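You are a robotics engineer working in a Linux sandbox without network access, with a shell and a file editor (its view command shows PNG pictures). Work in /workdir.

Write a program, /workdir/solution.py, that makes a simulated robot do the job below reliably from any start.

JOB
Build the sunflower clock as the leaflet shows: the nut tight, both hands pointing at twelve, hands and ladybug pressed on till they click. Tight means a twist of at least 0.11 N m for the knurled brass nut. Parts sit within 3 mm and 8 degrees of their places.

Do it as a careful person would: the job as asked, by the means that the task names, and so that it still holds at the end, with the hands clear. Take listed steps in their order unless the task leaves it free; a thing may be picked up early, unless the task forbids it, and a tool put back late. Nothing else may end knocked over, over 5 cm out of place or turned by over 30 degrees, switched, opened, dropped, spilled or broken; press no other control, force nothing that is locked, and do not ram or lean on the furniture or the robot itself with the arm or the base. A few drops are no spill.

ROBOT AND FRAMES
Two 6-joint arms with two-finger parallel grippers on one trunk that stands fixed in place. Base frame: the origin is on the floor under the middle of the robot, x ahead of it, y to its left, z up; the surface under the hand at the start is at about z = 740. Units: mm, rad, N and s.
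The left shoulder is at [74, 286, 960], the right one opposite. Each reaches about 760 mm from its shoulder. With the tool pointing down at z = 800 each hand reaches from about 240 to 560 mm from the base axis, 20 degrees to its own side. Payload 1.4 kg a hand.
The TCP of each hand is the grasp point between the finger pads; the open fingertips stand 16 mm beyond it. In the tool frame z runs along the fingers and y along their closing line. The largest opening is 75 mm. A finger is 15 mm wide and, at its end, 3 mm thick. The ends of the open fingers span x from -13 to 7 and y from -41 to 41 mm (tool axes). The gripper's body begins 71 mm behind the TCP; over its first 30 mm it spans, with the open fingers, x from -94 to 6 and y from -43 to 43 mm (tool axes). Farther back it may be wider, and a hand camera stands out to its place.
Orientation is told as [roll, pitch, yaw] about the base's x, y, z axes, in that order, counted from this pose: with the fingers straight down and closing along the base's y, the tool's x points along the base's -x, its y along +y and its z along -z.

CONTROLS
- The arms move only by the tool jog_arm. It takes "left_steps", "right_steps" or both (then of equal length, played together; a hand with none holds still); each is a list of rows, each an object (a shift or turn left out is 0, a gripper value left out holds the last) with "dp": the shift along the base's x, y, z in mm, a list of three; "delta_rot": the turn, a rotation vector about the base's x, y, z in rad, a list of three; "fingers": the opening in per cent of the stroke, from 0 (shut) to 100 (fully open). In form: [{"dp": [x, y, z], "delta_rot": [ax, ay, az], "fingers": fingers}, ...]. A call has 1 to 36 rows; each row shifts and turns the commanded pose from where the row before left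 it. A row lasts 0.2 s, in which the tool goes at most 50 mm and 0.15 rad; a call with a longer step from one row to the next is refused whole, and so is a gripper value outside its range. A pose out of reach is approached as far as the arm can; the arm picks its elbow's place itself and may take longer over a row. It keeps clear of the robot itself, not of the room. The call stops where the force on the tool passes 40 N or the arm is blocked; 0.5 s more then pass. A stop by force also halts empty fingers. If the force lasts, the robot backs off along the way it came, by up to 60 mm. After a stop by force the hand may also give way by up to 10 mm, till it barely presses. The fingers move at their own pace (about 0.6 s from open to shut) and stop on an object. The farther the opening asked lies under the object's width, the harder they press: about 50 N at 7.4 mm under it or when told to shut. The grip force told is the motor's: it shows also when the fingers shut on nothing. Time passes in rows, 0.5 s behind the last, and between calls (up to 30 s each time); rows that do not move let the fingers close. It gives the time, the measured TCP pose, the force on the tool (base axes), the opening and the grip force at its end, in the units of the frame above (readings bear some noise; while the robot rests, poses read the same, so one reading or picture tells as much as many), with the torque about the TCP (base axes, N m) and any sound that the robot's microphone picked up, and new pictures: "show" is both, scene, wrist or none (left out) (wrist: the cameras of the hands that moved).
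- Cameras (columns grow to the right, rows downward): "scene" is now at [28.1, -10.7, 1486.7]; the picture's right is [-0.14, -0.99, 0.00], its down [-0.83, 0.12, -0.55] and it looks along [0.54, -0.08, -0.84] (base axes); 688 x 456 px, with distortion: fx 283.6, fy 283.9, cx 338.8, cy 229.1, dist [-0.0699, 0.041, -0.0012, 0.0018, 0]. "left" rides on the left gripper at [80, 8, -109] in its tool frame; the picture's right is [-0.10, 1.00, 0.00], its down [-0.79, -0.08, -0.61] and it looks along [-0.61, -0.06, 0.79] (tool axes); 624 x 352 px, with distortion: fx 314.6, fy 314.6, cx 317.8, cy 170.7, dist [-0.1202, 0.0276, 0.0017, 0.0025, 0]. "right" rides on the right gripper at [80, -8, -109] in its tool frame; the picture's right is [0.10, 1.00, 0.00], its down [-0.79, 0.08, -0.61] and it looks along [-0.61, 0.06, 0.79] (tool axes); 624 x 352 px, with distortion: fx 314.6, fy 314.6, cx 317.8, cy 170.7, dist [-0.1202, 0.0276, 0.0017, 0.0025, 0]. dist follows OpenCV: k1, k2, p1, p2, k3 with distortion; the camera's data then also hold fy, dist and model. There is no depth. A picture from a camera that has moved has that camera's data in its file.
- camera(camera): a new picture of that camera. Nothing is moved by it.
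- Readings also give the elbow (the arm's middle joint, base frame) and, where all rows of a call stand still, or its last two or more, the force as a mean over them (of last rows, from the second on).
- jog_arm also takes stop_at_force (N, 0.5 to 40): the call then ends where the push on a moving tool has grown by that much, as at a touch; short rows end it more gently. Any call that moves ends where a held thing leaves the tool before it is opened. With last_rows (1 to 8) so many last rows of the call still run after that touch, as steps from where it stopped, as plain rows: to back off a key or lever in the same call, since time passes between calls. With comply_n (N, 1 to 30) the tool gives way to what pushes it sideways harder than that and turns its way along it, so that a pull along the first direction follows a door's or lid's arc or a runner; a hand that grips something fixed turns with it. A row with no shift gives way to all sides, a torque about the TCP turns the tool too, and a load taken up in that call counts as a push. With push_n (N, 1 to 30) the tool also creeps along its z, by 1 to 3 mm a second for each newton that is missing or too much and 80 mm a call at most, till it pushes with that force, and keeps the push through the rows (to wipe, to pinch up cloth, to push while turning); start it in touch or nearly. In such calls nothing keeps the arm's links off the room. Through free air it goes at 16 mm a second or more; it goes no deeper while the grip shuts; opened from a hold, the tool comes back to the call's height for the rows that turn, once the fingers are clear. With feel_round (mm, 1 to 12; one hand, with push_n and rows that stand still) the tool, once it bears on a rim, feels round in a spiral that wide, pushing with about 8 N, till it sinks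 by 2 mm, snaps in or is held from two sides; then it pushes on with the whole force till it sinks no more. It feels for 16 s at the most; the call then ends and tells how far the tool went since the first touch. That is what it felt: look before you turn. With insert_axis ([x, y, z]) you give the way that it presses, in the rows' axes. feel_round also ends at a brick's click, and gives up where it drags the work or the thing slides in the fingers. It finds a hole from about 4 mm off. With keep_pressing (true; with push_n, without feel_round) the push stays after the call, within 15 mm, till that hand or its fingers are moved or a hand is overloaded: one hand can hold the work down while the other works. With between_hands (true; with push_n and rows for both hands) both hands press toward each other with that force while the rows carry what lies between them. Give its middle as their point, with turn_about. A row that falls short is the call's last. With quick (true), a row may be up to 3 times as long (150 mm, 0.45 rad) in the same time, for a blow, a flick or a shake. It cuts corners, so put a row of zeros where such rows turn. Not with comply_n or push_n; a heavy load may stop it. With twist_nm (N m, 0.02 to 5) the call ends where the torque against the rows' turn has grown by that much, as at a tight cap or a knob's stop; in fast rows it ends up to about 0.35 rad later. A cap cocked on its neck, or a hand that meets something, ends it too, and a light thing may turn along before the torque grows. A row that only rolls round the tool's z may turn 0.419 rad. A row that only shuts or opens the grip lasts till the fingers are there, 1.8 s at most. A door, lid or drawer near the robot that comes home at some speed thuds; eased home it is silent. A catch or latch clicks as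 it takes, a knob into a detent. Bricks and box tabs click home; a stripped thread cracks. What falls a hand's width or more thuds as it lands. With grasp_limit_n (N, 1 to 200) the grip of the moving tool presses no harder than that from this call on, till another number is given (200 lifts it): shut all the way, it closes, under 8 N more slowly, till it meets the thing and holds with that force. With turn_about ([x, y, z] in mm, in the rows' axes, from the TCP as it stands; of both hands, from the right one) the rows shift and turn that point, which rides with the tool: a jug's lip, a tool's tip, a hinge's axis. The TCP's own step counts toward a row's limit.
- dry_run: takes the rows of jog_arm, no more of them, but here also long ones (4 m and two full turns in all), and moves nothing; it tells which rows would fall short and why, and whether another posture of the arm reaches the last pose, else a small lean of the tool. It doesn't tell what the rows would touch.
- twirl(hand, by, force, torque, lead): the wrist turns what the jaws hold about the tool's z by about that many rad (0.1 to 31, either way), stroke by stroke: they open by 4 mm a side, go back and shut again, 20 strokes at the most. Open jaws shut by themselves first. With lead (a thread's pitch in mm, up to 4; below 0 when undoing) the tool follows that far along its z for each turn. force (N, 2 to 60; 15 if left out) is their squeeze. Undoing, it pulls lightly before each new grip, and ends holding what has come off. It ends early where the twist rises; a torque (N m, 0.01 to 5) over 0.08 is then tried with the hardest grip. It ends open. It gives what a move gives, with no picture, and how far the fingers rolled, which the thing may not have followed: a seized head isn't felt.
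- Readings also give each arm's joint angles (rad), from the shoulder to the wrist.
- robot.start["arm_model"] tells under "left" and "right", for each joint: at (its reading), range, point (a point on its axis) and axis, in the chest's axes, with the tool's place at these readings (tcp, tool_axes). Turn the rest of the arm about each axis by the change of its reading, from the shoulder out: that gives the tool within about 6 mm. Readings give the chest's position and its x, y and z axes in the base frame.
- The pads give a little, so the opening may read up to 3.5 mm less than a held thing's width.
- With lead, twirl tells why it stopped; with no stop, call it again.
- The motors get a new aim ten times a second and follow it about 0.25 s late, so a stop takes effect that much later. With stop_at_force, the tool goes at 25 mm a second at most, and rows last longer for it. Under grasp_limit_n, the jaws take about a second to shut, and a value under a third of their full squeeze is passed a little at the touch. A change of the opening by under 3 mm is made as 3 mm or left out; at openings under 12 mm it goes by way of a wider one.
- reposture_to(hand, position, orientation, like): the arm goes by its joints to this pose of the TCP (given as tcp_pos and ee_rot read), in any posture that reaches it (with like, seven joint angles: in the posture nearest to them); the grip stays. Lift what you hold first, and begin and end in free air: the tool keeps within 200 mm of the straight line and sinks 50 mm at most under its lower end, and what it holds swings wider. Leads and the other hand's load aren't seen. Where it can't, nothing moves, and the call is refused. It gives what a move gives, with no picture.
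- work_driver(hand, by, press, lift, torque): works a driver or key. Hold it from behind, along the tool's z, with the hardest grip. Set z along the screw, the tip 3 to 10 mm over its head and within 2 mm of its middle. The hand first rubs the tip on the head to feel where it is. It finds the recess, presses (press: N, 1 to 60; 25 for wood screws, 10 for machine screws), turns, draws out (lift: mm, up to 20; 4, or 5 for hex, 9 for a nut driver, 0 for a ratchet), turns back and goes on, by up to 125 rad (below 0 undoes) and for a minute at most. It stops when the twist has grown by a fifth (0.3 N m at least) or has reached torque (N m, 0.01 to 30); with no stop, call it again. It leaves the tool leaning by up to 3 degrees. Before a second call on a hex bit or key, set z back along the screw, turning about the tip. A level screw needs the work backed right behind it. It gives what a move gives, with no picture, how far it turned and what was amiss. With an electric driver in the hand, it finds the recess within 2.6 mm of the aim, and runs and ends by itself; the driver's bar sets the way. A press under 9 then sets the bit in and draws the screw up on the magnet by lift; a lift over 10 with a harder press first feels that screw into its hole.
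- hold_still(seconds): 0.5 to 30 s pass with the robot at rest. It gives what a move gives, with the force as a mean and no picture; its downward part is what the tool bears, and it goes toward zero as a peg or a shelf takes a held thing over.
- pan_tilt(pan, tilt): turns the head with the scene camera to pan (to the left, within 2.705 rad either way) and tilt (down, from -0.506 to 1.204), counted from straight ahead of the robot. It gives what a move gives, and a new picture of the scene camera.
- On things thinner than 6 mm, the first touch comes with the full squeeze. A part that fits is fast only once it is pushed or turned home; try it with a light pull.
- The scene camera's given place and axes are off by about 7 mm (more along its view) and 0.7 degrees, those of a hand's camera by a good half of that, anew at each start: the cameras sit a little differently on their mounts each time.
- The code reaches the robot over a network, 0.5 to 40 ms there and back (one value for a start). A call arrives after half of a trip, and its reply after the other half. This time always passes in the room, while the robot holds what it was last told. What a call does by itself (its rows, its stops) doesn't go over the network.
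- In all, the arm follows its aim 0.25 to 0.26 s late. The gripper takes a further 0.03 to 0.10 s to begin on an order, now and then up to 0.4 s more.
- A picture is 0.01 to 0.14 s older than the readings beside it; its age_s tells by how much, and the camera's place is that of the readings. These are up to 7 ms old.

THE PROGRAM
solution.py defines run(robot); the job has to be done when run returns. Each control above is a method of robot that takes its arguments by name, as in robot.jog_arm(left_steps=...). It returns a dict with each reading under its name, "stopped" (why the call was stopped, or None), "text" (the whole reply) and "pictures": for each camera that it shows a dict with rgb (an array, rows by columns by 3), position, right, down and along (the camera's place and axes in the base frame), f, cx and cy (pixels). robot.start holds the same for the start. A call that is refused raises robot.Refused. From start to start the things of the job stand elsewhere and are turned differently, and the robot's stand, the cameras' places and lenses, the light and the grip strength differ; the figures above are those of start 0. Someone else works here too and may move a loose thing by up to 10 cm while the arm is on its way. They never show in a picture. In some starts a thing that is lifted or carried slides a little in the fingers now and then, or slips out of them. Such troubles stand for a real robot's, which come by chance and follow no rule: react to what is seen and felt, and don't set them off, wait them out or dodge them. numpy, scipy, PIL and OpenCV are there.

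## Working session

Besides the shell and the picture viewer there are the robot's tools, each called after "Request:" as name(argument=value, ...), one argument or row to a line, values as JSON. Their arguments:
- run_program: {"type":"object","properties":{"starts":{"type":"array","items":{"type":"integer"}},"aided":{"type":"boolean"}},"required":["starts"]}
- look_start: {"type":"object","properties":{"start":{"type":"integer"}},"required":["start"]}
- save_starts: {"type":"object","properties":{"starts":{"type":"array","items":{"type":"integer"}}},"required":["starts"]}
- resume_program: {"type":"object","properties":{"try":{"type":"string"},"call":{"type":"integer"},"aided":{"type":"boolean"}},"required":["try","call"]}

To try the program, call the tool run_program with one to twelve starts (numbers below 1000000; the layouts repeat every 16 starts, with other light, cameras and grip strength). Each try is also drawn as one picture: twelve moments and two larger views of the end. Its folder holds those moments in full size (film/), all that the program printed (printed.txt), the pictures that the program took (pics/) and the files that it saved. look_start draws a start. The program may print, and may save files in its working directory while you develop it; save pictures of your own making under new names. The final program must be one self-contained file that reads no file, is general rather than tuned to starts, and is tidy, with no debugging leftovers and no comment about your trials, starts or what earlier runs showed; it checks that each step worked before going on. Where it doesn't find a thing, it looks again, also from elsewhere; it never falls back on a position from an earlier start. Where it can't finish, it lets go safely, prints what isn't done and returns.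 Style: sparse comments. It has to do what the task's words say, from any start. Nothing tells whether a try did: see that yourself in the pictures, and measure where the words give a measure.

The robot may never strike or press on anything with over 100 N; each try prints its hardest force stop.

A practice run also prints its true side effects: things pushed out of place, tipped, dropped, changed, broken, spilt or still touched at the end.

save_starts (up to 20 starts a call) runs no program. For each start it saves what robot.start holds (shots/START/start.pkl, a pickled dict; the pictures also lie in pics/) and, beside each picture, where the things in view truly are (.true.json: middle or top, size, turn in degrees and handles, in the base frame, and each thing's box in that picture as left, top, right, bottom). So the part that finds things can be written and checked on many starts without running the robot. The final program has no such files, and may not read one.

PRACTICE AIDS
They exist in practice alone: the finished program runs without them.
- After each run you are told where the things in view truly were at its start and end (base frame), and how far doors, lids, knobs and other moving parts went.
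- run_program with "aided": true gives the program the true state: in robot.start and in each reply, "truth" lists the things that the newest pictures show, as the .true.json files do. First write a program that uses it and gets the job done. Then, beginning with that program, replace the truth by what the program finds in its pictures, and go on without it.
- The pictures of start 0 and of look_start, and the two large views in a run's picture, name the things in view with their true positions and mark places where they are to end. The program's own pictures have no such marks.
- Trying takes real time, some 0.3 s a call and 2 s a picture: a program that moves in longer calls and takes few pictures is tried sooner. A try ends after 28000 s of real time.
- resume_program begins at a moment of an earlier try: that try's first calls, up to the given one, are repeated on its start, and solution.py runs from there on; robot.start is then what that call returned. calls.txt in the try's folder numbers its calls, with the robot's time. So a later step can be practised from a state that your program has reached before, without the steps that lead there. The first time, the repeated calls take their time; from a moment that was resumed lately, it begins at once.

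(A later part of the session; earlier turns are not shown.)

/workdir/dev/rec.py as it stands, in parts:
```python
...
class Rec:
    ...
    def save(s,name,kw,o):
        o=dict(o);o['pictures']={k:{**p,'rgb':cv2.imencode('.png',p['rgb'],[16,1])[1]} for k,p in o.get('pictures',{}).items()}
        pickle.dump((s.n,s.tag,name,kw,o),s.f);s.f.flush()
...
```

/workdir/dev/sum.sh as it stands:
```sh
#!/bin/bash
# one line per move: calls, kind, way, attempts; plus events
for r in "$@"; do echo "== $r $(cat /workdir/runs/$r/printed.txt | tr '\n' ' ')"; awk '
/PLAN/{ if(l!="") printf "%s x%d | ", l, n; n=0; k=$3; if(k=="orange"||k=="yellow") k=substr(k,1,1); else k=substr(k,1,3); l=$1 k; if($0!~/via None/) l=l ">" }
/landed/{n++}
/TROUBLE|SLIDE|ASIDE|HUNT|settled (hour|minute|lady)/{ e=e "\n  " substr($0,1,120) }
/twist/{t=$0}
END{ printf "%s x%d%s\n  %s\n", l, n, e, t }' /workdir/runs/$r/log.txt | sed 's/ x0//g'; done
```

Request:
run_program(
  starts=[132,129,147,135,137,139,134,133],
  aided=true,
)

```text
start 132: the program ran to its end; ended at 932 s after 503 calls; force stops 0; side effects: none; picture: runs/048_start132/film.png
truly, at the start (base frame, mm): green clock back middle [377.0, -47.0, 758.0], turned -88.0 degrees; black clock movement middle [440.0, -215.0, 772.0], turned -123.0 degrees; orange petal middle [254.0, 196.0, 747.0], turned -89.0 degrees; yellow petal middle [380.0, 327.0, 747.0], turned 63.0 degrees; yellow petal middle [483.0, 350.0, 747.0], turned -170.0 degrees; orange petal middle [287.0, 393.0, 747.0], turned -110.0 degrees; yellow petal middle [312.0, 303.0, 747.0], turned 101.0 degrees; yellow petal middle [324.0, 496.0, 747.0], turned 34.0 degrees; orange petal middle [389.0, 104.0, 747.0], turned 30.0 degrees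; yellow petal middle [658.0, 288.0, 747.0], turned 22.0 degrees; yellow petal middle [558.0, 475.0, 747.0], turned 78.0 degrees; orange petal middle [508.0, 241.0, 747.0], turned -131.0 degrees; yellow petal middle [364.0, 215.0, 747.0], turned 22.0 degrees; yellow petal middle [561.0, 154.0, 747.0], turned 20.0 degrees; brown clock dial middle [521.0, -382.0, 771.0], turned -91.0 degrees; green leaf middle [266.0, -247.0, 747.0], turned 80.0 degrees
truly, at the end (base frame, mm): green clock back middle [407.0, -95.0, 758.0], turned -88.0 degrees; black clock movement middle [455.0, -93.0, 780.0], turned -89.0 degrees; orange petal middle [460.0, -182.0, 763.0], turned -85.0 degrees; yellow petal middle [377.0, -52.0, 763.0], turned 152.0 degrees; yellow petal middle [408.0, -18.0, 763.0], turned 123.0 degrees; orange petal middle [451.0, -5.0, 763.0], turned 96.0 degrees; yellow petal middle [531.0, -46.0, 763.0], turned 32.0 degrees; yellow petal middle [497.0, -15.0, 763.0], turned 62.0 degrees; orange petal middle [545.0, -90.0, 763.0], turned 1.0 degrees; yellow petal middle [534.0, -135.0, 763.0], turned -28.0 degrees; yellow petal middle [414.0, -171.0, 763.0], turned -118.0 degrees; orange petal middle [367.0, -96.0, 763.0], turned -178.0 degrees; yellow petal middle [380.0, -140.0, 763.0], turned -149.0 degrees; yellow petal middle [502.0, -169.0, 763.0], turned -58.0 degrees; brown clock dial middle [455.0, -94.0, 778.0], turned -87.0 degrees; green leaf middle [313.0, -142.0, 762.0], turned -88.0 degrees
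real 2486 s, 503 calls

start 129: the program ran to its end; ended at 1030 s after 547 calls; force stops 0; side effects: none; picture: runs/048_start129/film.png
truly, at the start (base frame, mm): green clock back middle [380.0, -193.0, 758.0], turned -90.0 degrees; black clock movement middle [555.0, -401.0, 772.0], turned 110.0 degrees; orange petal middle [313.0, -16.0, 747.0], turned -62.0 degrees; yellow petal middle [418.0, 298.0, 747.0], turned 5.0 degrees; yellow petal middle [368.0, 79.0, 747.0], turned -15.0 degrees; orange petal middle [607.0, -53.0, 747.0], turned 157.0 degrees; yellow petal middle [284.0, 118.0, 747.0], turned -59.0 degrees; yellow petal middle [461.0, -58.0, 747.0], turned 166.0 degrees; orange petal middle [566.0, -240.0, 747.0], turned -120.0 degrees; yellow petal middle [486.0, 79.0, 747.0], turned -82.0 degrees; yellow petal middle [328.0, 239.0, 747.0], turned -139.0 degrees; orange petal middle [242.0, -8.0, 747.0], turned 79.0 degrees; yellow petal middle [591.0, 162.0, 747.0], turned 169.0 degrees; yellow petal middle [592.0, 47.0, 747.0], turned -151.0 degrees; brown clock dial middle [514.0, -603.0, 771.0], turned -96.0 degrees; green leaf middle [283.0, -399.0, 747.0], turned -115.0 degrees
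truly, at the end (base frame, mm): green clock back middle [395.0, -194.0, 758.0], turned -90.0 degrees; black clock movement middle [444.0, -194.0, 780.0], turned -91.0 degrees; orange petal middle [355.0, -194.0, 763.0], turned -180.0 degrees; yellow petal middle [520.0, -239.0, 763.0], turned -30.0 degrees; yellow petal middle [399.0, -271.0, 763.0], turned -120.0 degrees; orange petal middle [444.0, -106.0, 763.0], turned 90.0 degrees; yellow petal middle [488.0, -271.0, 763.0], turned -60.0 degrees; yellow petal middle [367.0, -238.0, 763.0], turned -150.0 degrees; orange petal middle [444.0, -283.0, 763.0], turned -90.0 degrees; yellow petal middle [521.0, -150.0, 763.0], turned 29.0 degrees; yellow petal middle [400.0, -117.0, 763.0], turned 120.0 degrees; orange petal middle [533.0, -194.0, 763.0], turned 0.0 degrees; yellow petal middle [367.0, -149.0, 763.0], turned 150.0 degrees; yellow petal middle [488.0, -117.0, 763.0], turned 60.0 degrees; brown clock dial middle [443.0, -194.0, 778.0], turned -89.0 degrees; green leaf middle [298.0, -237.0, 762.0], turned -90.0 degrees
real 2503 s, 547 calls

start 147: the program ran to its end; ended at 977 s after 519 calls; force stops 0; side effects: none; picture: runs/048_start147/film.png
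truly, at the start (base frame, mm): green clock back middle [405.0, -208.0, 758.0], turned -89.0 degrees; black clock movement middle [438.0, -396.0, 772.0], turned -90.0 degrees; orange petal middle [322.0, -70.0, 747.0], turned 31.0 degrees; yellow petal middle [645.0, 156.0, 747.0], turned 122.0 degrees; yellow petal middle [263.0, 241.0, 747.0], turned 27.0 degrees; orange petal middle [475.0, -64.0, 747.0], turned 132.0 degrees; yellow petal middle [274.0, 141.0, 747.0], turned -77.0 degrees; yellow petal middle [389.0, 265.0, 747.0], turned 84.0 degrees; orange petal middle [550.0, 101.0, 747.0], turned -10.0 degrees; yellow petal middle [601.0, 7.0, 747.0], turned 60.0 degrees; yellow petal middle [479.0, 246.0, 747.0], turned -7.0 degrees; orange petal middle [451.0, 89.0, 747.0], turned -151.0 degrees; yellow petal middle [362.0, 84.0, 747.0], turned 97.0 degrees; yellow petal middle [599.0, -181.0, 747.0], turned -45.0 degrees; brown clock dial middle [544.0, -575.0, 771.0], turned -122.0 degrees; green leaf middle [281.0, -438.0, 747.0], turned 52.0 degrees
truly, at the end (base frame, mm): green clock back middle [403.0, -210.0, 758.0], turned -90.0 degrees; black clock movement middle [452.0, -210.0, 780.0], turned -91.0 degrees; orange petal middle [540.0, -210.0, 763.0], turned 0.0 degrees; yellow petal middle [528.0, -165.0, 763.0], turned 30.0 degrees; yellow petal middle [407.0, -287.0, 763.0], turned -120.0 degrees; orange petal middle [452.0, -121.0, 763.0], turned 90.0 degrees; yellow petal middle [374.0, -254.0, 763.0], turned -150.0 degrees; yellow petal middle [408.0, -133.0, 763.0], turned 119.0 degrees; orange petal middle [363.0, -210.0, 763.0], turned -179.0 degrees; yellow petal middle [374.0, -166.0, 763.0], turned 151.0 degrees; yellow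 petal middle [496.0, -287.0, 763.0], turned -60.0 degrees; orange petal middle [452.0, -299.0, 763.0], turned -90.0 degrees; yellow petal middle [496.0, -133.0, 763.0], turned 60.0 degrees; yellow petal middle [528.0, -254.0, 763.0], turned -30.0 degrees; brown clock dial middle [451.0, -210.0, 778.0], turned -89.0 degrees; green leaf middle [307.0, -167.0, 762.0], turned 90.0 degrees
real 2443 s, 519 calls

start 135: the program ran to its end; ended at 1327 s after 682 calls; force stops 0; side effects: none; picture: runs/048_start135/film.png
truly, at the start (base frame, mm): green clock back middle [446.0, -117.0, 758.0], turned -107.0 degrees; black clock movement middle [478.0, -354.0, 772.0], turned -77.0 degrees; orange petal middle [382.0, 92.0, 747.0], turned -136.0 degrees; yellow petal middle [587.0, 260.0, 747.0], turned -86.0 degrees; yellow petal middle [362.0, 447.0, 747.0], turned 36.0 degrees; orange petal middle [475.0, 122.0, 747.0], turned -8.0 degrees; yellow petal middle [458.0, 296.0, 747.0], turned -77.0 degrees; yellow petal middle [670.0, 116.0, 747.0], turned -3.0 degrees; orange petal middle [372.0, 343.0, 747.0], turned 56.0 degrees; yellow petal middle [581.0, 83.0, 747.0], turned 96.0 degrees; yellow petal middle [506.0, 376.0, 747.0], turned -177.0 degrees; orange petal middle [437.0, 201.0, 747.0], turned -61.0 degrees; yellow petal middle [663.0, -150.0, 747.0], turned -24.0 degrees; yellow petal middle [674.0, 11.0, 747.0], turned 171.0 degrees; brown clock dial middle [570.0, -491.0, 771.0], turned -93.0 degrees; green leaf middle [329.0, -335.0, 747.0], turned 138.0 degrees
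truly, at the end (base frame, mm): green clock back middle [450.0, -120.0, 758.0], turned -106.0 degrees; orange petal middle [472.0, -219.0, 763.0], turned -107.0 degrees; yellow petal middle [410.0, -155.0, 763.0], turned -167.0 degrees; yellow petal middle [432.0, -195.0, 763.0], turned -137.0 degrees; orange petal middle [411.0, -109.0, 763.0], turned 164.0 degrees; yellow petal middle [475.0, -48.0, 763.0], turned 104.0 degrees; yellow petal middle [558.0, -198.0, 763.0], turned -46.0 degrees; orange petal middle [521.0, -49.0, 763.0], turned 74.0 degrees; yellow petal middle [518.0, -220.0, 763.0], turned -76.0 degrees; yellow petal middle [435.0, -70.0, 763.0], turned 134.0 degrees; orange petal middle [582.0, -158.0, 763.0], turned -16.0 degrees; yellow petal middle [560.0, -72.0, 763.0], turned 44.0 degrees; yellow petal middle [583.0, -112.0, 763.0], turned 14.0 degrees; brown clock dial middle [497.0, -135.0, 778.0], turned -104.0 degrees; green leaf middle [346.0, -135.0, 762.0], turned -106.0 degrees; green leaf middle [370.0, -52.0, 762.0], turned 74.0 degrees
Trying again: the clock isn't where it was.
Trying again: the nut isn't where it was.
Trying again: the ladybug has slipped out.
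real 3162 s, 682 calls

start 137: the program ran to its end; ended at 1084 s after 576 calls; force stops 0; side effects: none; picture: runs/048_start137/film.png
truly, at the start (base frame, mm): green clock back middle [570.0, -98.0, 758.0], turned 73.0 degrees; black clock movement middle [530.0, -312.0, 772.0], turned -98.0 degrees; orange petal middle [355.0, -25.0, 747.0], turned 11.0 degrees; yellow petal middle [395.0, 380.0, 747.0], turned 114.0 degrees; yellow petal middle [405.0, 159.0, 747.0], turned -3.0 degrees; orange petal middle [447.0, 83.0, 747.0], turned -44.0 degrees; yellow petal middle [571.0, 287.0, 747.0], turned -91.0 degrees; yellow petal middle [458.0, 287.0, 747.0], turned -111.0 degrees; orange petal middle [534.0, 104.0, 747.0], turned 76.0 degrees; yellow petal middle [597.0, 154.0, 747.0], turned 83.0 degrees; yellow petal middle [736.0, 171.0, 747.0], turned 73.0 degrees; orange petal middle [525.0, 189.0, 747.0], turned -7.0 degrees; yellow petal middle [651.0, 310.0, 747.0], turned -82.0 degrees; yellow petal middle [676.0, 80.0, 747.0], turned -68.0 degrees; brown clock dial middle [688.0, -430.0, 771.0], turned -80.0 degrees; green leaf middle [377.0, -304.0, 747.0], turned -56.0 degrees
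truly, at the end (base frame, mm): green clock back middle [495.0, -169.0, 758.0], turned 50.0 degrees; black clock movement middle [457.0, -138.0, 780.0], turned 50.0 degrees; orange petal middle [514.0, -70.0, 763.0], turned 50.0 degrees; yellow petal middle [370.0, -123.0, 763.0], turned 170.0 degrees; yellow petal middle [473.0, -50.0, 763.0], turned 80.0 degrees; orange petal middle [526.0, -195.0, 763.0], turned -40.0 degrees; yellow petal middle [374.0, -169.0, 763.0], turned -160.0 degrees; yellow petal middle [427.0, -55.0, 763.0], turned 111.0 degrees; orange petal middle [401.0, -206.0, 763.0], turned -131.0 degrees; yellow petal middle [545.0, -153.0, 763.0], turned -10.0 degrees; yellow petal middle [541.0, -107.0, 763.0], turned 20.0 degrees; orange petal middle [390.0, -81.0, 763.0], turned 140.0 degrees; yellow petal middle [488.0, -221.0, 763.0], turned -70.0 degrees; yellow petal middle [442.0, -225.0, 763.0], turned -100.0 degrees; brown clock dial middle [457.0, -138.0, 778.0], turned 49.0 degrees; green leaf middle [597.0, -197.0, 762.0], turned 50.0 degrees
real 2658 s, 576 calls

start 139: the program ran to its end; ended at 1226 s after 645 calls; force stops 0; side effects: none; picture: runs/048_start139/film.png
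truly, at the start (base frame, mm): green clock back middle [511.0, -100.0, 758.0], turned -90.0 degrees; black clock movement middle [530.0, -318.0, 772.0], turned -119.0 degrees; orange petal middle [339.0, -115.0, 747.0], turned -91.0 degrees; yellow petal middle [392.0, 124.0, 747.0], turned 175.0 degrees; yellow petal middle [413.0, 295.0, 747.0], turned -174.0 degrees; orange petal middle [490.0, 271.0, 747.0], turned 81.0 degrees; yellow petal middle [415.0, 52.0, 747.0], turned 103.0 degrees; yellow petal middle [576.0, 414.0, 747.0], turned 4.0 degrees; orange petal middle [511.0, 39.0, 747.0], turned 57.0 degrees; yellow petal middle [698.0, 43.0, 747.0], turned 58.0 degrees; yellow petal middle [566.0, 344.0, 747.0], turned -146.0 degrees; orange petal middle [670.0, 240.0, 747.0], turned 156.0 degrees; yellow petal middle [566.0, 169.0, 747.0], turned 57.0 degrees; yellow petal middle [610.0, 49.0, 747.0], turned -113.0 degrees; brown clock dial middle [604.0, -471.0, 771.0], turned -92.0 degrees; green leaf middle [331.0, -219.0, 747.0], turned -68.0 degrees
truly, at the end (base frame, mm): green clock back middle [433.0, -122.0, 758.0], turned -141.0 degrees; black clock movement middle [463.0, -160.0, 780.0], turned -141.0 degrees; orange petal middle [408.0, -91.0, 763.0], turned 131.0 degrees; yellow petal middle [477.0, -247.0, 763.0], turned -81.0 degrees; yellow petal middle [381.0, -128.0, 763.0], turned 159.0 degrees; orange petal middle [395.0, -215.0, 763.0], turned -141.0 degrees; yellow petal middle [496.0, -77.0, 763.0], turned 69.0 degrees; yellow petal middle [431.0, -242.0, 763.0], turned -112.0 degrees; orange petal middle [533.0, -104.0, 763.0], turned 39.0 degrees; yellow petal middle [546.0, -192.0, 763.0], turned -22.0 degrees; yellow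 petal middle [450.0, -72.0, 763.0], turned 99.0 degrees; orange petal middle [520.0, -228.0, 763.0], turned -51.0 degrees; yellow petal middle [376.0, -173.0, 763.0], turned -171.0 degrees; yellow petal middle [552.0, -145.0, 763.0], turned 9.0 degrees; brown clock dial middle [463.0, -160.0, 778.0], turned -141.0 degrees; green leaf middle [339.0, -74.0, 762.0], turned -141.0 degrees
Trying again: no leaf is to be seen.
real 3172 s, 645 calls

start 134: the program ran to its end; ended at 1066 s after 563 calls; force stops 0; side effects: none; picture: runs/048_start134/film.png
truly, at the start (base frame, mm): green clock back middle [441.0, -76.0, 758.0], turned -99.0 degrees; black clock movement middle [614.0, -254.0, 772.0], turned 96.0 degrees; orange petal middle [341.0, 84.0, 747.0], turned 68.0 degrees; yellow petal middle [363.0, 402.0, 747.0], turned -172.0 degrees; yellow petal middle [677.0, 286.0, 747.0], turned 58.0 degrees; orange petal middle [375.0, 333.0, 747.0], turned -19.0 degrees; yellow petal middle [304.0, 187.0, 747.0], turned -98.0 degrees; yellow petal middle [389.0, 218.0, 747.0], turned 113.0 degrees; orange petal middle [523.0, 206.0, 747.0], turned -114.0 degrees; yellow petal middle [690.0, 172.0, 747.0], turned 19.0 degrees; yellow petal middle [535.0, 344.0, 747.0], turned -150.0 degrees; orange petal middle [662.0, 47.0, 747.0], turned -7.0 degrees; yellow petal middle [499.0, 100.0, 747.0], turned 5.0 degrees; yellow petal middle [671.0, -96.0, 747.0], turned 123.0 degrees; brown clock dial middle [618.0, -476.0, 771.0], turned -99.0 degrees; green leaf middle [347.0, -267.0, 747.0], turned -150.0 degrees
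truly, at the end (base frame, mm): green clock back middle [403.0, -63.0, 758.0], turned -151.0 degrees; black clock movement middle [427.0, -106.0, 780.0], turned -152.0 degrees; orange petal middle [470.0, -184.0, 763.0], turned -61.0 degrees; yellow petal middle [428.0, -17.0, 763.0], turned 91.0 degrees; yellow petal middle [503.0, -151.0, 763.0], turned -31.0 degrees; orange petal middle [504.0, -62.0, 763.0], turned 30.0 degrees; yellow petal middle [351.0, -61.0, 763.0], turned 149.0 degrees; yellow petal middle [381.0, -183.0, 763.0], turned -121.0 degrees; orange petal middle [382.0, -29.0, 763.0], turned 122.0 degrees; yellow petal middle [516.0, -107.0, 763.0], turned 0.0 degrees; yellow petal middle [472.0, -30.0, 763.0], turned 60.0 degrees; orange petal middle [350.0, -150.0, 763.0], turned -150.0 degrees; yellow petal middle [426.0, -195.0, 763.0], turned -91.0 degrees; yellow petal middle [338.0, -105.0, 763.0], turned 179.0 degrees; brown clock dial middle [427.0, -106.0, 778.0], turned -151.0 degrees; green leaf middle [318.0, -1.0, 763.0], turned -151.0 degrees
real 2662 s, 563 calls

start 133: the program ran to its end; ended at 1058 s after 560 calls; force stops 0; side effects: none; picture: runs/048_start133/film.png
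truly, at the start (base frame, mm): green clock back middle [409.0, -35.0, 758.0], turned -89.0 degrees; black clock movement middle [428.0, -211.0, 772.0], turned -122.0 degrees; orange petal middle [341.0, 104.0, 747.0], turned 164.0 degrees; yellow petal middle [523.0, 273.0, 747.0], turned 36.0 degrees; yellow petal middle [362.0, 538.0, 747.0], turned -88.0 degrees; orange petal middle [359.0, 193.0, 747.0], turned 92.0 degrees; yellow petal middle [268.0, 289.0, 747.0], turned 39.0 degrees; yellow petal middle [424.0, 426.0, 747.0], turned -110.0 degrees; orange petal middle [374.0, 285.0, 747.0], turned 60.0 degrees; yellow petal middle [535.0, 357.0, 747.0], turned 7.0 degrees; yellow petal middle [287.0, 191.0, 747.0], turned 29.0 degrees; orange petal middle [510.0, 193.0, 747.0], turned 172.0 degrees; yellow petal middle [605.0, 150.0, 747.0], turned -63.0 degrees; yellow petal middle [476.0, 105.0, 747.0], turned -7.0 degrees; brown clock dial middle [563.0, -387.0, 771.0], turned -123.0 degrees; green leaf middle [282.0, -194.0, 747.0], turned -102.0 degrees
truly, at the end (base frame, mm): green clock back middle [381.0, -43.0, 758.0], turned -138.0 degrees; orange petal middle [348.0, -139.0, 763.0], turned -138.0 degrees; yellow petal middle [499.0, -107.0, 763.0], turned -17.0 degrees; yellow petal middle [396.0, 8.0, 763.0], turned 102.0 degrees; orange petal middle [473.0, -146.0, 763.0], turned -48.0 degrees; yellow petal middle [442.0, 5.0, 763.0], turned 72.0 degrees; yellow petal middle [330.0, -52.0, 763.0], turned 161.0 degrees; orange petal middle [480.0, -20.0, 763.0], turned 42.0 degrees; yellow petal middle [432.0, -166.0, 763.0], turned -78.0 degrees; yellow petal middle [327.0, -97.0, 763.0], turned -169.0 degrees; orange petal middle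 [354.0, -13.0, 763.0], turned 133.0 degrees; yellow petal middle [501.0, -61.0, 763.0], turned 12.0 degrees; yellow petal middle [387.0, -164.0, 763.0], turned -108.0 degrees; brown clock dial middle [414.0, -80.0, 778.0], turned -137.0 degrees; green leaf middle [285.0, -1.0, 762.0], turned -138.0 degrees; green leaf middle [349.0, 57.0, 762.0], turned 42.0 degrees
real 2699 s, 560 calls
```

```bash
cd /workdir && dev/sum.sh 048_start132 048_start129 048_start147 048_start135 048_start137 048_start139 048_start134 048_start133 | cut -c1-900
```

```text
== 048_start132 real 2486 s, 503 calls 
[9]mov | [10]mov x1 | [24]o x1 | [40]o x1 | [54]o | [59]o x1 | [74]o x1 | [89]y x1 | [103]y x1 | [117]y x1 | [132]y x1 | [146]y x1 | [160]y x1 | [175]y> | [184]y x2 | [210]y | [218]y x3 | [248]lea x1 | [274]lea x1 | [289]dia | [297]dia | [299]dia x1 | [317]nut x1 | [440]hou x1 | [463]min x1 | [484]lad x1
  [210] ASIDE ladybug
  [289] SLIDE [ 36.6 -62.   -2.6   0.7  -0.1   0. ] []
  [463]   settled hour hand 0.79 0.80 0.80 0.34 0.34 94 [ 0.4 -0.1  0.  -0.  -0.4  0.4]
  [484]   settled minute hand 0.94 0.94 0.95 0.63 0.39 86 [ 0.1 -0.3  0.   0.2  0.2  0.4]
  [502]   settled ladybug 0.87 0.86 0.87 0.87 0.87 52 [-0.9  0.2 -0.  -0.1 -0.   0.2]
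  [437]   twist [25.4 22.4 15.4 15.4 11.4] False
== 048_start129 real 2503 s, 547 calls 
[9]mov x1 | [33]o x1 | [48]o x1 | [62]o x1 | [80]o> | [81]o> | [86]o> | [95]o x1 | [113]y x1 | [127]y x1 | [143]y x1 | [157]y x1 | [173]y x1 | [189]y> | [197]y x1 | [214]y> | [215]y> | [224]y x1 | [241]y> | [250]y x1 | [266]lea x1 | [280]lea x2 | [308]dia> | [316]dia> | [318]dia> | [326]dia> | [335]dia x1 | [353]nut x1 | [440]hou x4 | [504]min x1 | [521]lad> | [530]lad x1
  [308] SLIDE [39.9 -0.1 -1.5 -0.  -0.2 -0. ] []
  [318] SLIDE [20.  -0.1 -0.2 -0.2 -0.8  0. ] []
  [504]   settled hour hand 0.73 0.74 0.73 0.35 0.37 101 [-0.8 -0.9  0.  -0.  -0.6  0. ]
  [521]   settled minute hand 0.81 0.80 0.81 0.36 0.35 122 [-1.2 -0.   0.  -0.1 -0.9 -1.1]
  [546]   settled ladybug 0.68 0.67 0.68 0.67 0.65 67 [-0.1  0.6  0.  -0.1 -0.  -0. ]
  [437]   twist [25.5 20.6 22.5 14.6 13.5] False
== 048_start147 real 2443 s, 519 calls 
[9]mov x1 | [26]o x1 | [44]o x1 | [60]o x1 | [76]o> | [81]o> | [89]o x1 | [106]y x1 | [126]y x1 | [141]y x1 | [157]y x1 | [172]y> | [180]y x1 | [198]y> | [211]y x1 | [228]y> | [237]y x1 | [256]y> | [267]y x1 | [282]lea | [283]lea x2 | [311]lea x1 | [330]dia | [332]dia | [333]dia x1 | [350]nut x1 | [435]hou x2 | [464]min x2 | [493]lad> | [501]lad x1
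  [464]   settled hour hand 0.82 0.81 0.81 0.37 0.42 84 [-0.8 -0.7  0.   0.  -0.5  0.5]
  [493]   settled minute hand 0.90 0.92 0.93 0.42 0.39 113 [-0.4 -0.4  0.  -0.1 -0.8  0.1]
  [518]   settled ladybug 0.96 0.94 0.95 0.96 0.87 46 [-0.8  0.7 -0.  -0.1 -0.1  0.7]
  [432]   twist [20.  19.9 17.  15.  16.9] False
== 048_start135 Trying again: the clock isn't where it was. Trying again: the nut isn't where it was. Trying again: the ladybug has slipped out. real 3162 s, 682 calls 
[9]mov x1 | [27]o x1 | [42]o> | [47]o> | [56]o x1 | [71]o> | [80]o x1 | [102]o> | [111]o x1 | [129]y x1 | [145]y x1 | [161]y> | [169]y x1 | [188]y x2 | [213]y> | [222]y x1 | [245]y> | [255]y x1 | [273]y> | [283]y x1 | [301]y> | [312]y x1 | [330]lea x1 | [346]lea x1 | [361]dia | [367]dia | [369]dia x1 | [389]nut | [399]nut x1 | [493]hou | [494]hou x1 | [515]min x2 | [544]lad> | [545]lad> | [554]lad x4 | [636]lad | [637]lad | [639]lad x3
  [362] TROUBLE the clock isn't where it was
  [390] TROUBLE the nut isn't where it was
  [399] HUNT nut [ 347.1 -440.3  755. ] 0
  [515]   settled hour hand 0.80 0.79 0.79 0.35 0.34 86 [-0.2  0.   0.  -0.2 -0.6 -0.3]
  [544]   settled minute hand 0.86 0.86 0.88 0.39 0.42 110 [-0.5  0.1 -0.  -0.2 -0.3 -0.1]
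  [627] TROUBLE the ladybug has slipped out
  [636]   settled ladybug 0.78 0.78 0.79 0.79 0.75 55 [ -0.7   1.2  -0.   -0.1  -0.  -24.3]
  [636] HUNT ladybug [329.5 -79.5 755. ] 0
  [681]   settled ladybug 0.85 0.80 0.86 0.70 0.65 51 [ 0.1 -0.2 -0.1  0.1  0.1 -0.6]
  [490]   twist [23.1 20.1 21.1 18.1 24. ] False
== 048_start137 real 2658 s, 576 calls 
[9]mov x1 | [23]o | [31]o x2 | [55]o x2 | [86]o | [91]o x1 | [108]o> | [116]o x1 | [133]y x1 | [148]y x1 | [162]y x1 | [179]y> | [180]y> | [189]y x1 | [204]y> | [206]y> | [215]y x1 | [233]y> | [243]y x1 | [260]y> | [270]y x1 | [294]y> | [304]y x1 | [319]lea x1 | [335]lea x1 | [353]dia> | [355]dia> | [365]dia x1 | [382]nut x1 | [473]hou x2 | [504]min x2 | [541]lad | [542]lad> | [552]lad x1
  [23] SLIDE [ 58.3  81.3  -1.    0.3   0.2 -22.9] []
  [504]   settled hour hand 0.86 0.85 0.87 0.37 0.35 116 [0.4 0.1 0.1 0.  0.  0.7]
  [541]   settled minute hand 0.82 0.82 0.83 0.33 0.32 139 [ 0.1 -0.3  0.1  0.2 -0.1 -0.7]
  [575]   settled ladybug 0.62 0.58 0.55 0.56 0.50 63 [ 0.6  0.2 -0.1 -0.   0.1  1.7]
  [470]   twist [20.9 17.9 17.9 18.9 14.9] False
== 048_start139 Trying again: no leaf is to be seen. real 3172 s, 645 calls 
[12]mov x1 | [28]o x1 | [43]o | [51]o | [59]o x1 | [74]o> | [79]o> | [87]o x1 | [102]o> | [111]o x1 | [126]y x1 | [141]y x2 | [166]y x1 | [181]y x1 | [197]y> | [206]y x1 | [222]y> | [231]y x2 | [258]y> | [267]y x1 | [283]y> | [293]y x4 | [350]lea x1 | [376]lea x1 | [394]dia | [396]dia | [397]dia x1 | [420]nut x1 | [527]hou x2 | [561]min x6 | [617]lad> | [618]lad> | [627]lad x1
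  [43] SLIDE [-99.8 -60.3  -1.5  -0.2  -0.7 -51.6] ['leaf']
  [43] ASIDE leaf
  [51] SLIDE [-99.8 -60.3  -1.5  -0.2  -0.7 -51.6] []
  [364] TROUBLE no leaf is to be seen
  [373] HUNT leaf [404.9 -18.3 755. ] 1
  [374] HUNT leaf [404.9 -18.3 755. ] 1
  [375] HUNT leaf [404.9 -18.3 755. ] 1
  [376] HUNT leaf [ 463.1 -158.2  755. ] 0
  [561]   settled hour hand 0.84 0.84 0.79 0.35 0.35 104 [ 1.   0.1 -0.   0.1  0.1 -1.5]
  [617]   settled minute hand 0.77 0.72 0.78 0.31 0.31 136 [ 0.5 -0.6 -0.   0.  -0.  -0.6]
  [644]   settled ladybug 0.84 0.82 0.84 0.61 0.64 56 [ 0.3  0.2 -0.  -0.   0.1 -1.3]
  [524]   twist [21.  18.  17.1 16.1 15.1] False
== 048_start134 real 2662 s, 563 calls 
[9]mov> | [17]mov x2 | [43]o x1 | [61]o | [66]o x1 | [82]o x1 | [98]o> | [107]o x1 | [123]y x1 | [139]y x1 | [157]y x1 | [174]y> | [182]y x1 | [201]y> | [212]y x1 | [229]y | [237]y> | [246]y x1 | [262]y> | [273]y x1 | [291]y> | [301]y x1 | [316]lea x1 | [331]lea x1 | [347]dia> | [349]dia> | [358]dia x2 | [389]nut x1 | [487]hou x2 | [515]min x2 | [543]lad x1
  [229] SLIDE [-56.7 -28.2  -1.2   1.2  -0.  -51.6] []
  [515]   settled hour hand 0.89 0.87 0.88 0.38 0.36 109 [ 0.7 -0.1  0.  -0.  -0.1  0.3]
  [543]   settled minute hand 0.82 0.85 0.86 0.33 0.33 136 [ 0.8  0.3  0.   0.2  0.  -0.1]
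  [562]   settled ladybug 0.95 0.94 0.95 0.93 0.95 46 [-2.   0.4 -0.1 -0.1 -0.3  0.9]
  [484]   twist [22. 22. 21. 17. 17.] False
== 048_start133 real 2699 s, 560 calls 
[9]mov x1 | [26]o x1 | [45]o | [50]o x2 | [75]o x1 | [94]o | [103]o x1 | [119]y x1 | [135]y x1 | [149]y x1 | [167]y x2 | [194]y> | [202]y x1 | [218]y> | [227]y x1 | [243]y x1 | [261]y x1 | [277]lea x4 | [320]lea x1 | [334]dia | [336]dia | [337]dia x1 | [355]nut x1 | [456]hou x2 | [485]min x3 | [523]lad> | [524]lad> | [533]lad x1
  [94] SLIDE [-40.6 -39.4  -1.8   0.2  -0.1 -51.6] []
  [485]   settled hour hand 0.79 0.78 0.78 0.36 0.33 90 [ 0.1 -0.6  0.   0.1 -0.3  0.8]
  [523]   settled minute hand 0.88 0.90 0.87 0.40 0.38 119 [ 0.9 -0.1  0.   0.1 -0.2 -0.1]
  [559]   settled ladybug 0.60 0.59 0.58 0.57 0.54 52 [ 0.1  0.3 -0.   0.   0.1 -0.6]
  [453]   twist [27.1 27.1 24.1 22.1 21.1] False
```

```bash
cd /workdir && for r in runs/048_*; do echo "== $r"; grep -E "regrip|press 30|slow" $r/log.txt | tail -8 | cut -c1-110 | sed 's/  */ /g'; done; ls runs/048_start132/film; python - <<'E'
from PIL import Image
import glob
fs=sorted(glob.glob('/workdir/runs/048_*/film.png'))
W=Image.new('RGB',(4*420,2*400))
for i,f in enumerate(fs):
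    im=Image.open(f).convert('RGB').crop((18,600,622,1000))
    W.paste(im.crop((90,0,510,400)),((i%4)*420,(i//4)*400))
W.save('/workdir/view/s.png');print(fs)
E
```

```text
== runs/048_start129
[427] slow 37.79 0.124 lead 0.025 0.16
[428] slow 37.92 0.113 lead 0.036 0.24
[433] slow 38.04 0.105 lead 0.044 0.29
== runs/048_start132
[406] slow 38.08 0.109 lead 0.039 0.23
[411] slow 38.20 0.117 lead 0.032 0.18
[412] slow 38.31 0.118 lead 0.032 0.19
[413] slow 38.43 0.112 lead 0.037 0.18
[418] slow 38.55 0.112 lead 0.037 0.22
[423] slow 38.67 0.107 lead 0.041 0.24
[428] slow 38.79 0.102 lead 0.046 0.26
[433] slow 38.90 0.099 lead 0.048 0.30
== runs/048_start133
[389] slow 8.84 0.131 lead 0.020 0.09
[390] slow 8.97 0.119 lead 0.031 0.11
[404] slow 19.22 0.131 lead 0.018 0.10
[405] slow 19.35 0.135 lead 0.014 0.10
[406] slow 19.49 0.132 lead 0.017 0.09
[443] slow 37.91 0.115 lead 0.034 0.15
[444] slow 38.03 0.108 lead 0.038 0.24
[449] slow 38.14 0.095 lead 0.051 0.32
== runs/048_start134
[469] slow 37.85 0.116 lead 0.034 0.12
[470] slow 37.97 0.110 lead 0.040 0.25
[475] slow 38.08 0.110 lead 0.041 0.24
[480] slow 38.20 0.108 lead 0.042 0.25
== runs/048_start135
[485] slow 38.17 0.125 lead 0.024 0.19
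[486] slow 38.29 0.108 lead 0.037 0.27
[573] press 30 [-2.6, 2.1, 21.6] False [-3.9 -1.3 -7.6]
[588] press 30 [-0.1, 1.3, 24.7] False [-0.9 -1.3 -4.1]
[605] press 30 [-0.2, 1.5, 23.8] False [-2.7 -2.9 -5.7]
[622] press 30 [0.1, 1.3, 22.7] False [-2.2 -1. -3.6]
[626] regripped [-1.9 1.9 3.6] 0.0
[678] press 30 [0.5, -0.6, 21.8] True [-3.5 2.8 -6.3]
== runs/048_start137
[445] slow 31.40 0.133 lead 0.018 0.08
[446] slow 31.54 0.134 lead 0.017 0.06
[447] slow 31.67 0.131 lead 0.021 0.05
[461] slow 37.88 0.115 lead 0.036 0.16
[466] slow 38.00 0.107 lead 0.043 0.25
== runs/048_start139
[475] slow 17.00 0.129 lead 0.024 0.08
[476] slow 17.13 0.136 lead 0.016 0.04
[478] slow 17.91 0.125 lead 0.025 0.13
[479] slow 18.03 0.137 lead 0.013 0.13
[480] slow 18.17 0.132 lead 0.018 0.09
[514] slow 37.85 0.121 lead 0.031 0.10
[515] slow 37.97 0.111 lead 0.038 0.15
[520] slow 38.08 0.103 lead 0.045 0.25
== runs/048_start147
[426] slow 37.80 0.126 lead 0.024 0.12
[427] slow 37.93 0.113 lead 0.035 0.17
[428] slow 38.04 0.105 lead 0.042 0.26
00_0s.png
01_37s.png
02_70s.png
03_101s.png
04_150s.png
05_209s.png
06_295s.png
07_409s.png
08_568s.png
09_677s.png
10_802s.png
11_932s.png
['/workdir/runs/048_start129/film.png', '/workdir/runs/048_start132/film.png', '/workdir/runs/048_start133/film.png', '/workdir/runs/048_start134/film.png', '/workdir/runs/048_start135/film.png', '/workdir/runs/048_start137/film.png', '/workdir/runs/048_start139/film.png', '/workdir/runs/048_start147/film.png']
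```

```bash
cd /workdir && ls && cat build.sh && wc -l src/* && ls runs 2>/dev/null | tail
```

```text
build.sh
dev
old
pics
runs
shots
solution.py
src
start0
view
#!/bin/sh
# usage: build.sh [dev file to append]; without one, the final program
cd /workdir
if [ -n "$1" ]; then cat src/[0-9]*.py $1 > solution.py; else cat src/[0-9]*.py | grep -v '#D$' > solution.py; fi
   113 src/10_geom.py
   293 src/20_vision.py
    32 src/25_hand.py
   144 src/30_parts.py
   146 src/35_find.py
    65 src/40_kin.py
   209 src/45_arm.py
   289 src/50_bench.py
   223 src/60_plan.py
   420 src/70_hands.py
   224 src/80_job.py
  2158 total
046_start131
047_start122
048_start129
048_start132
048_start133
048_start134
048_start135
048_start137
048_start139
048_start147
```

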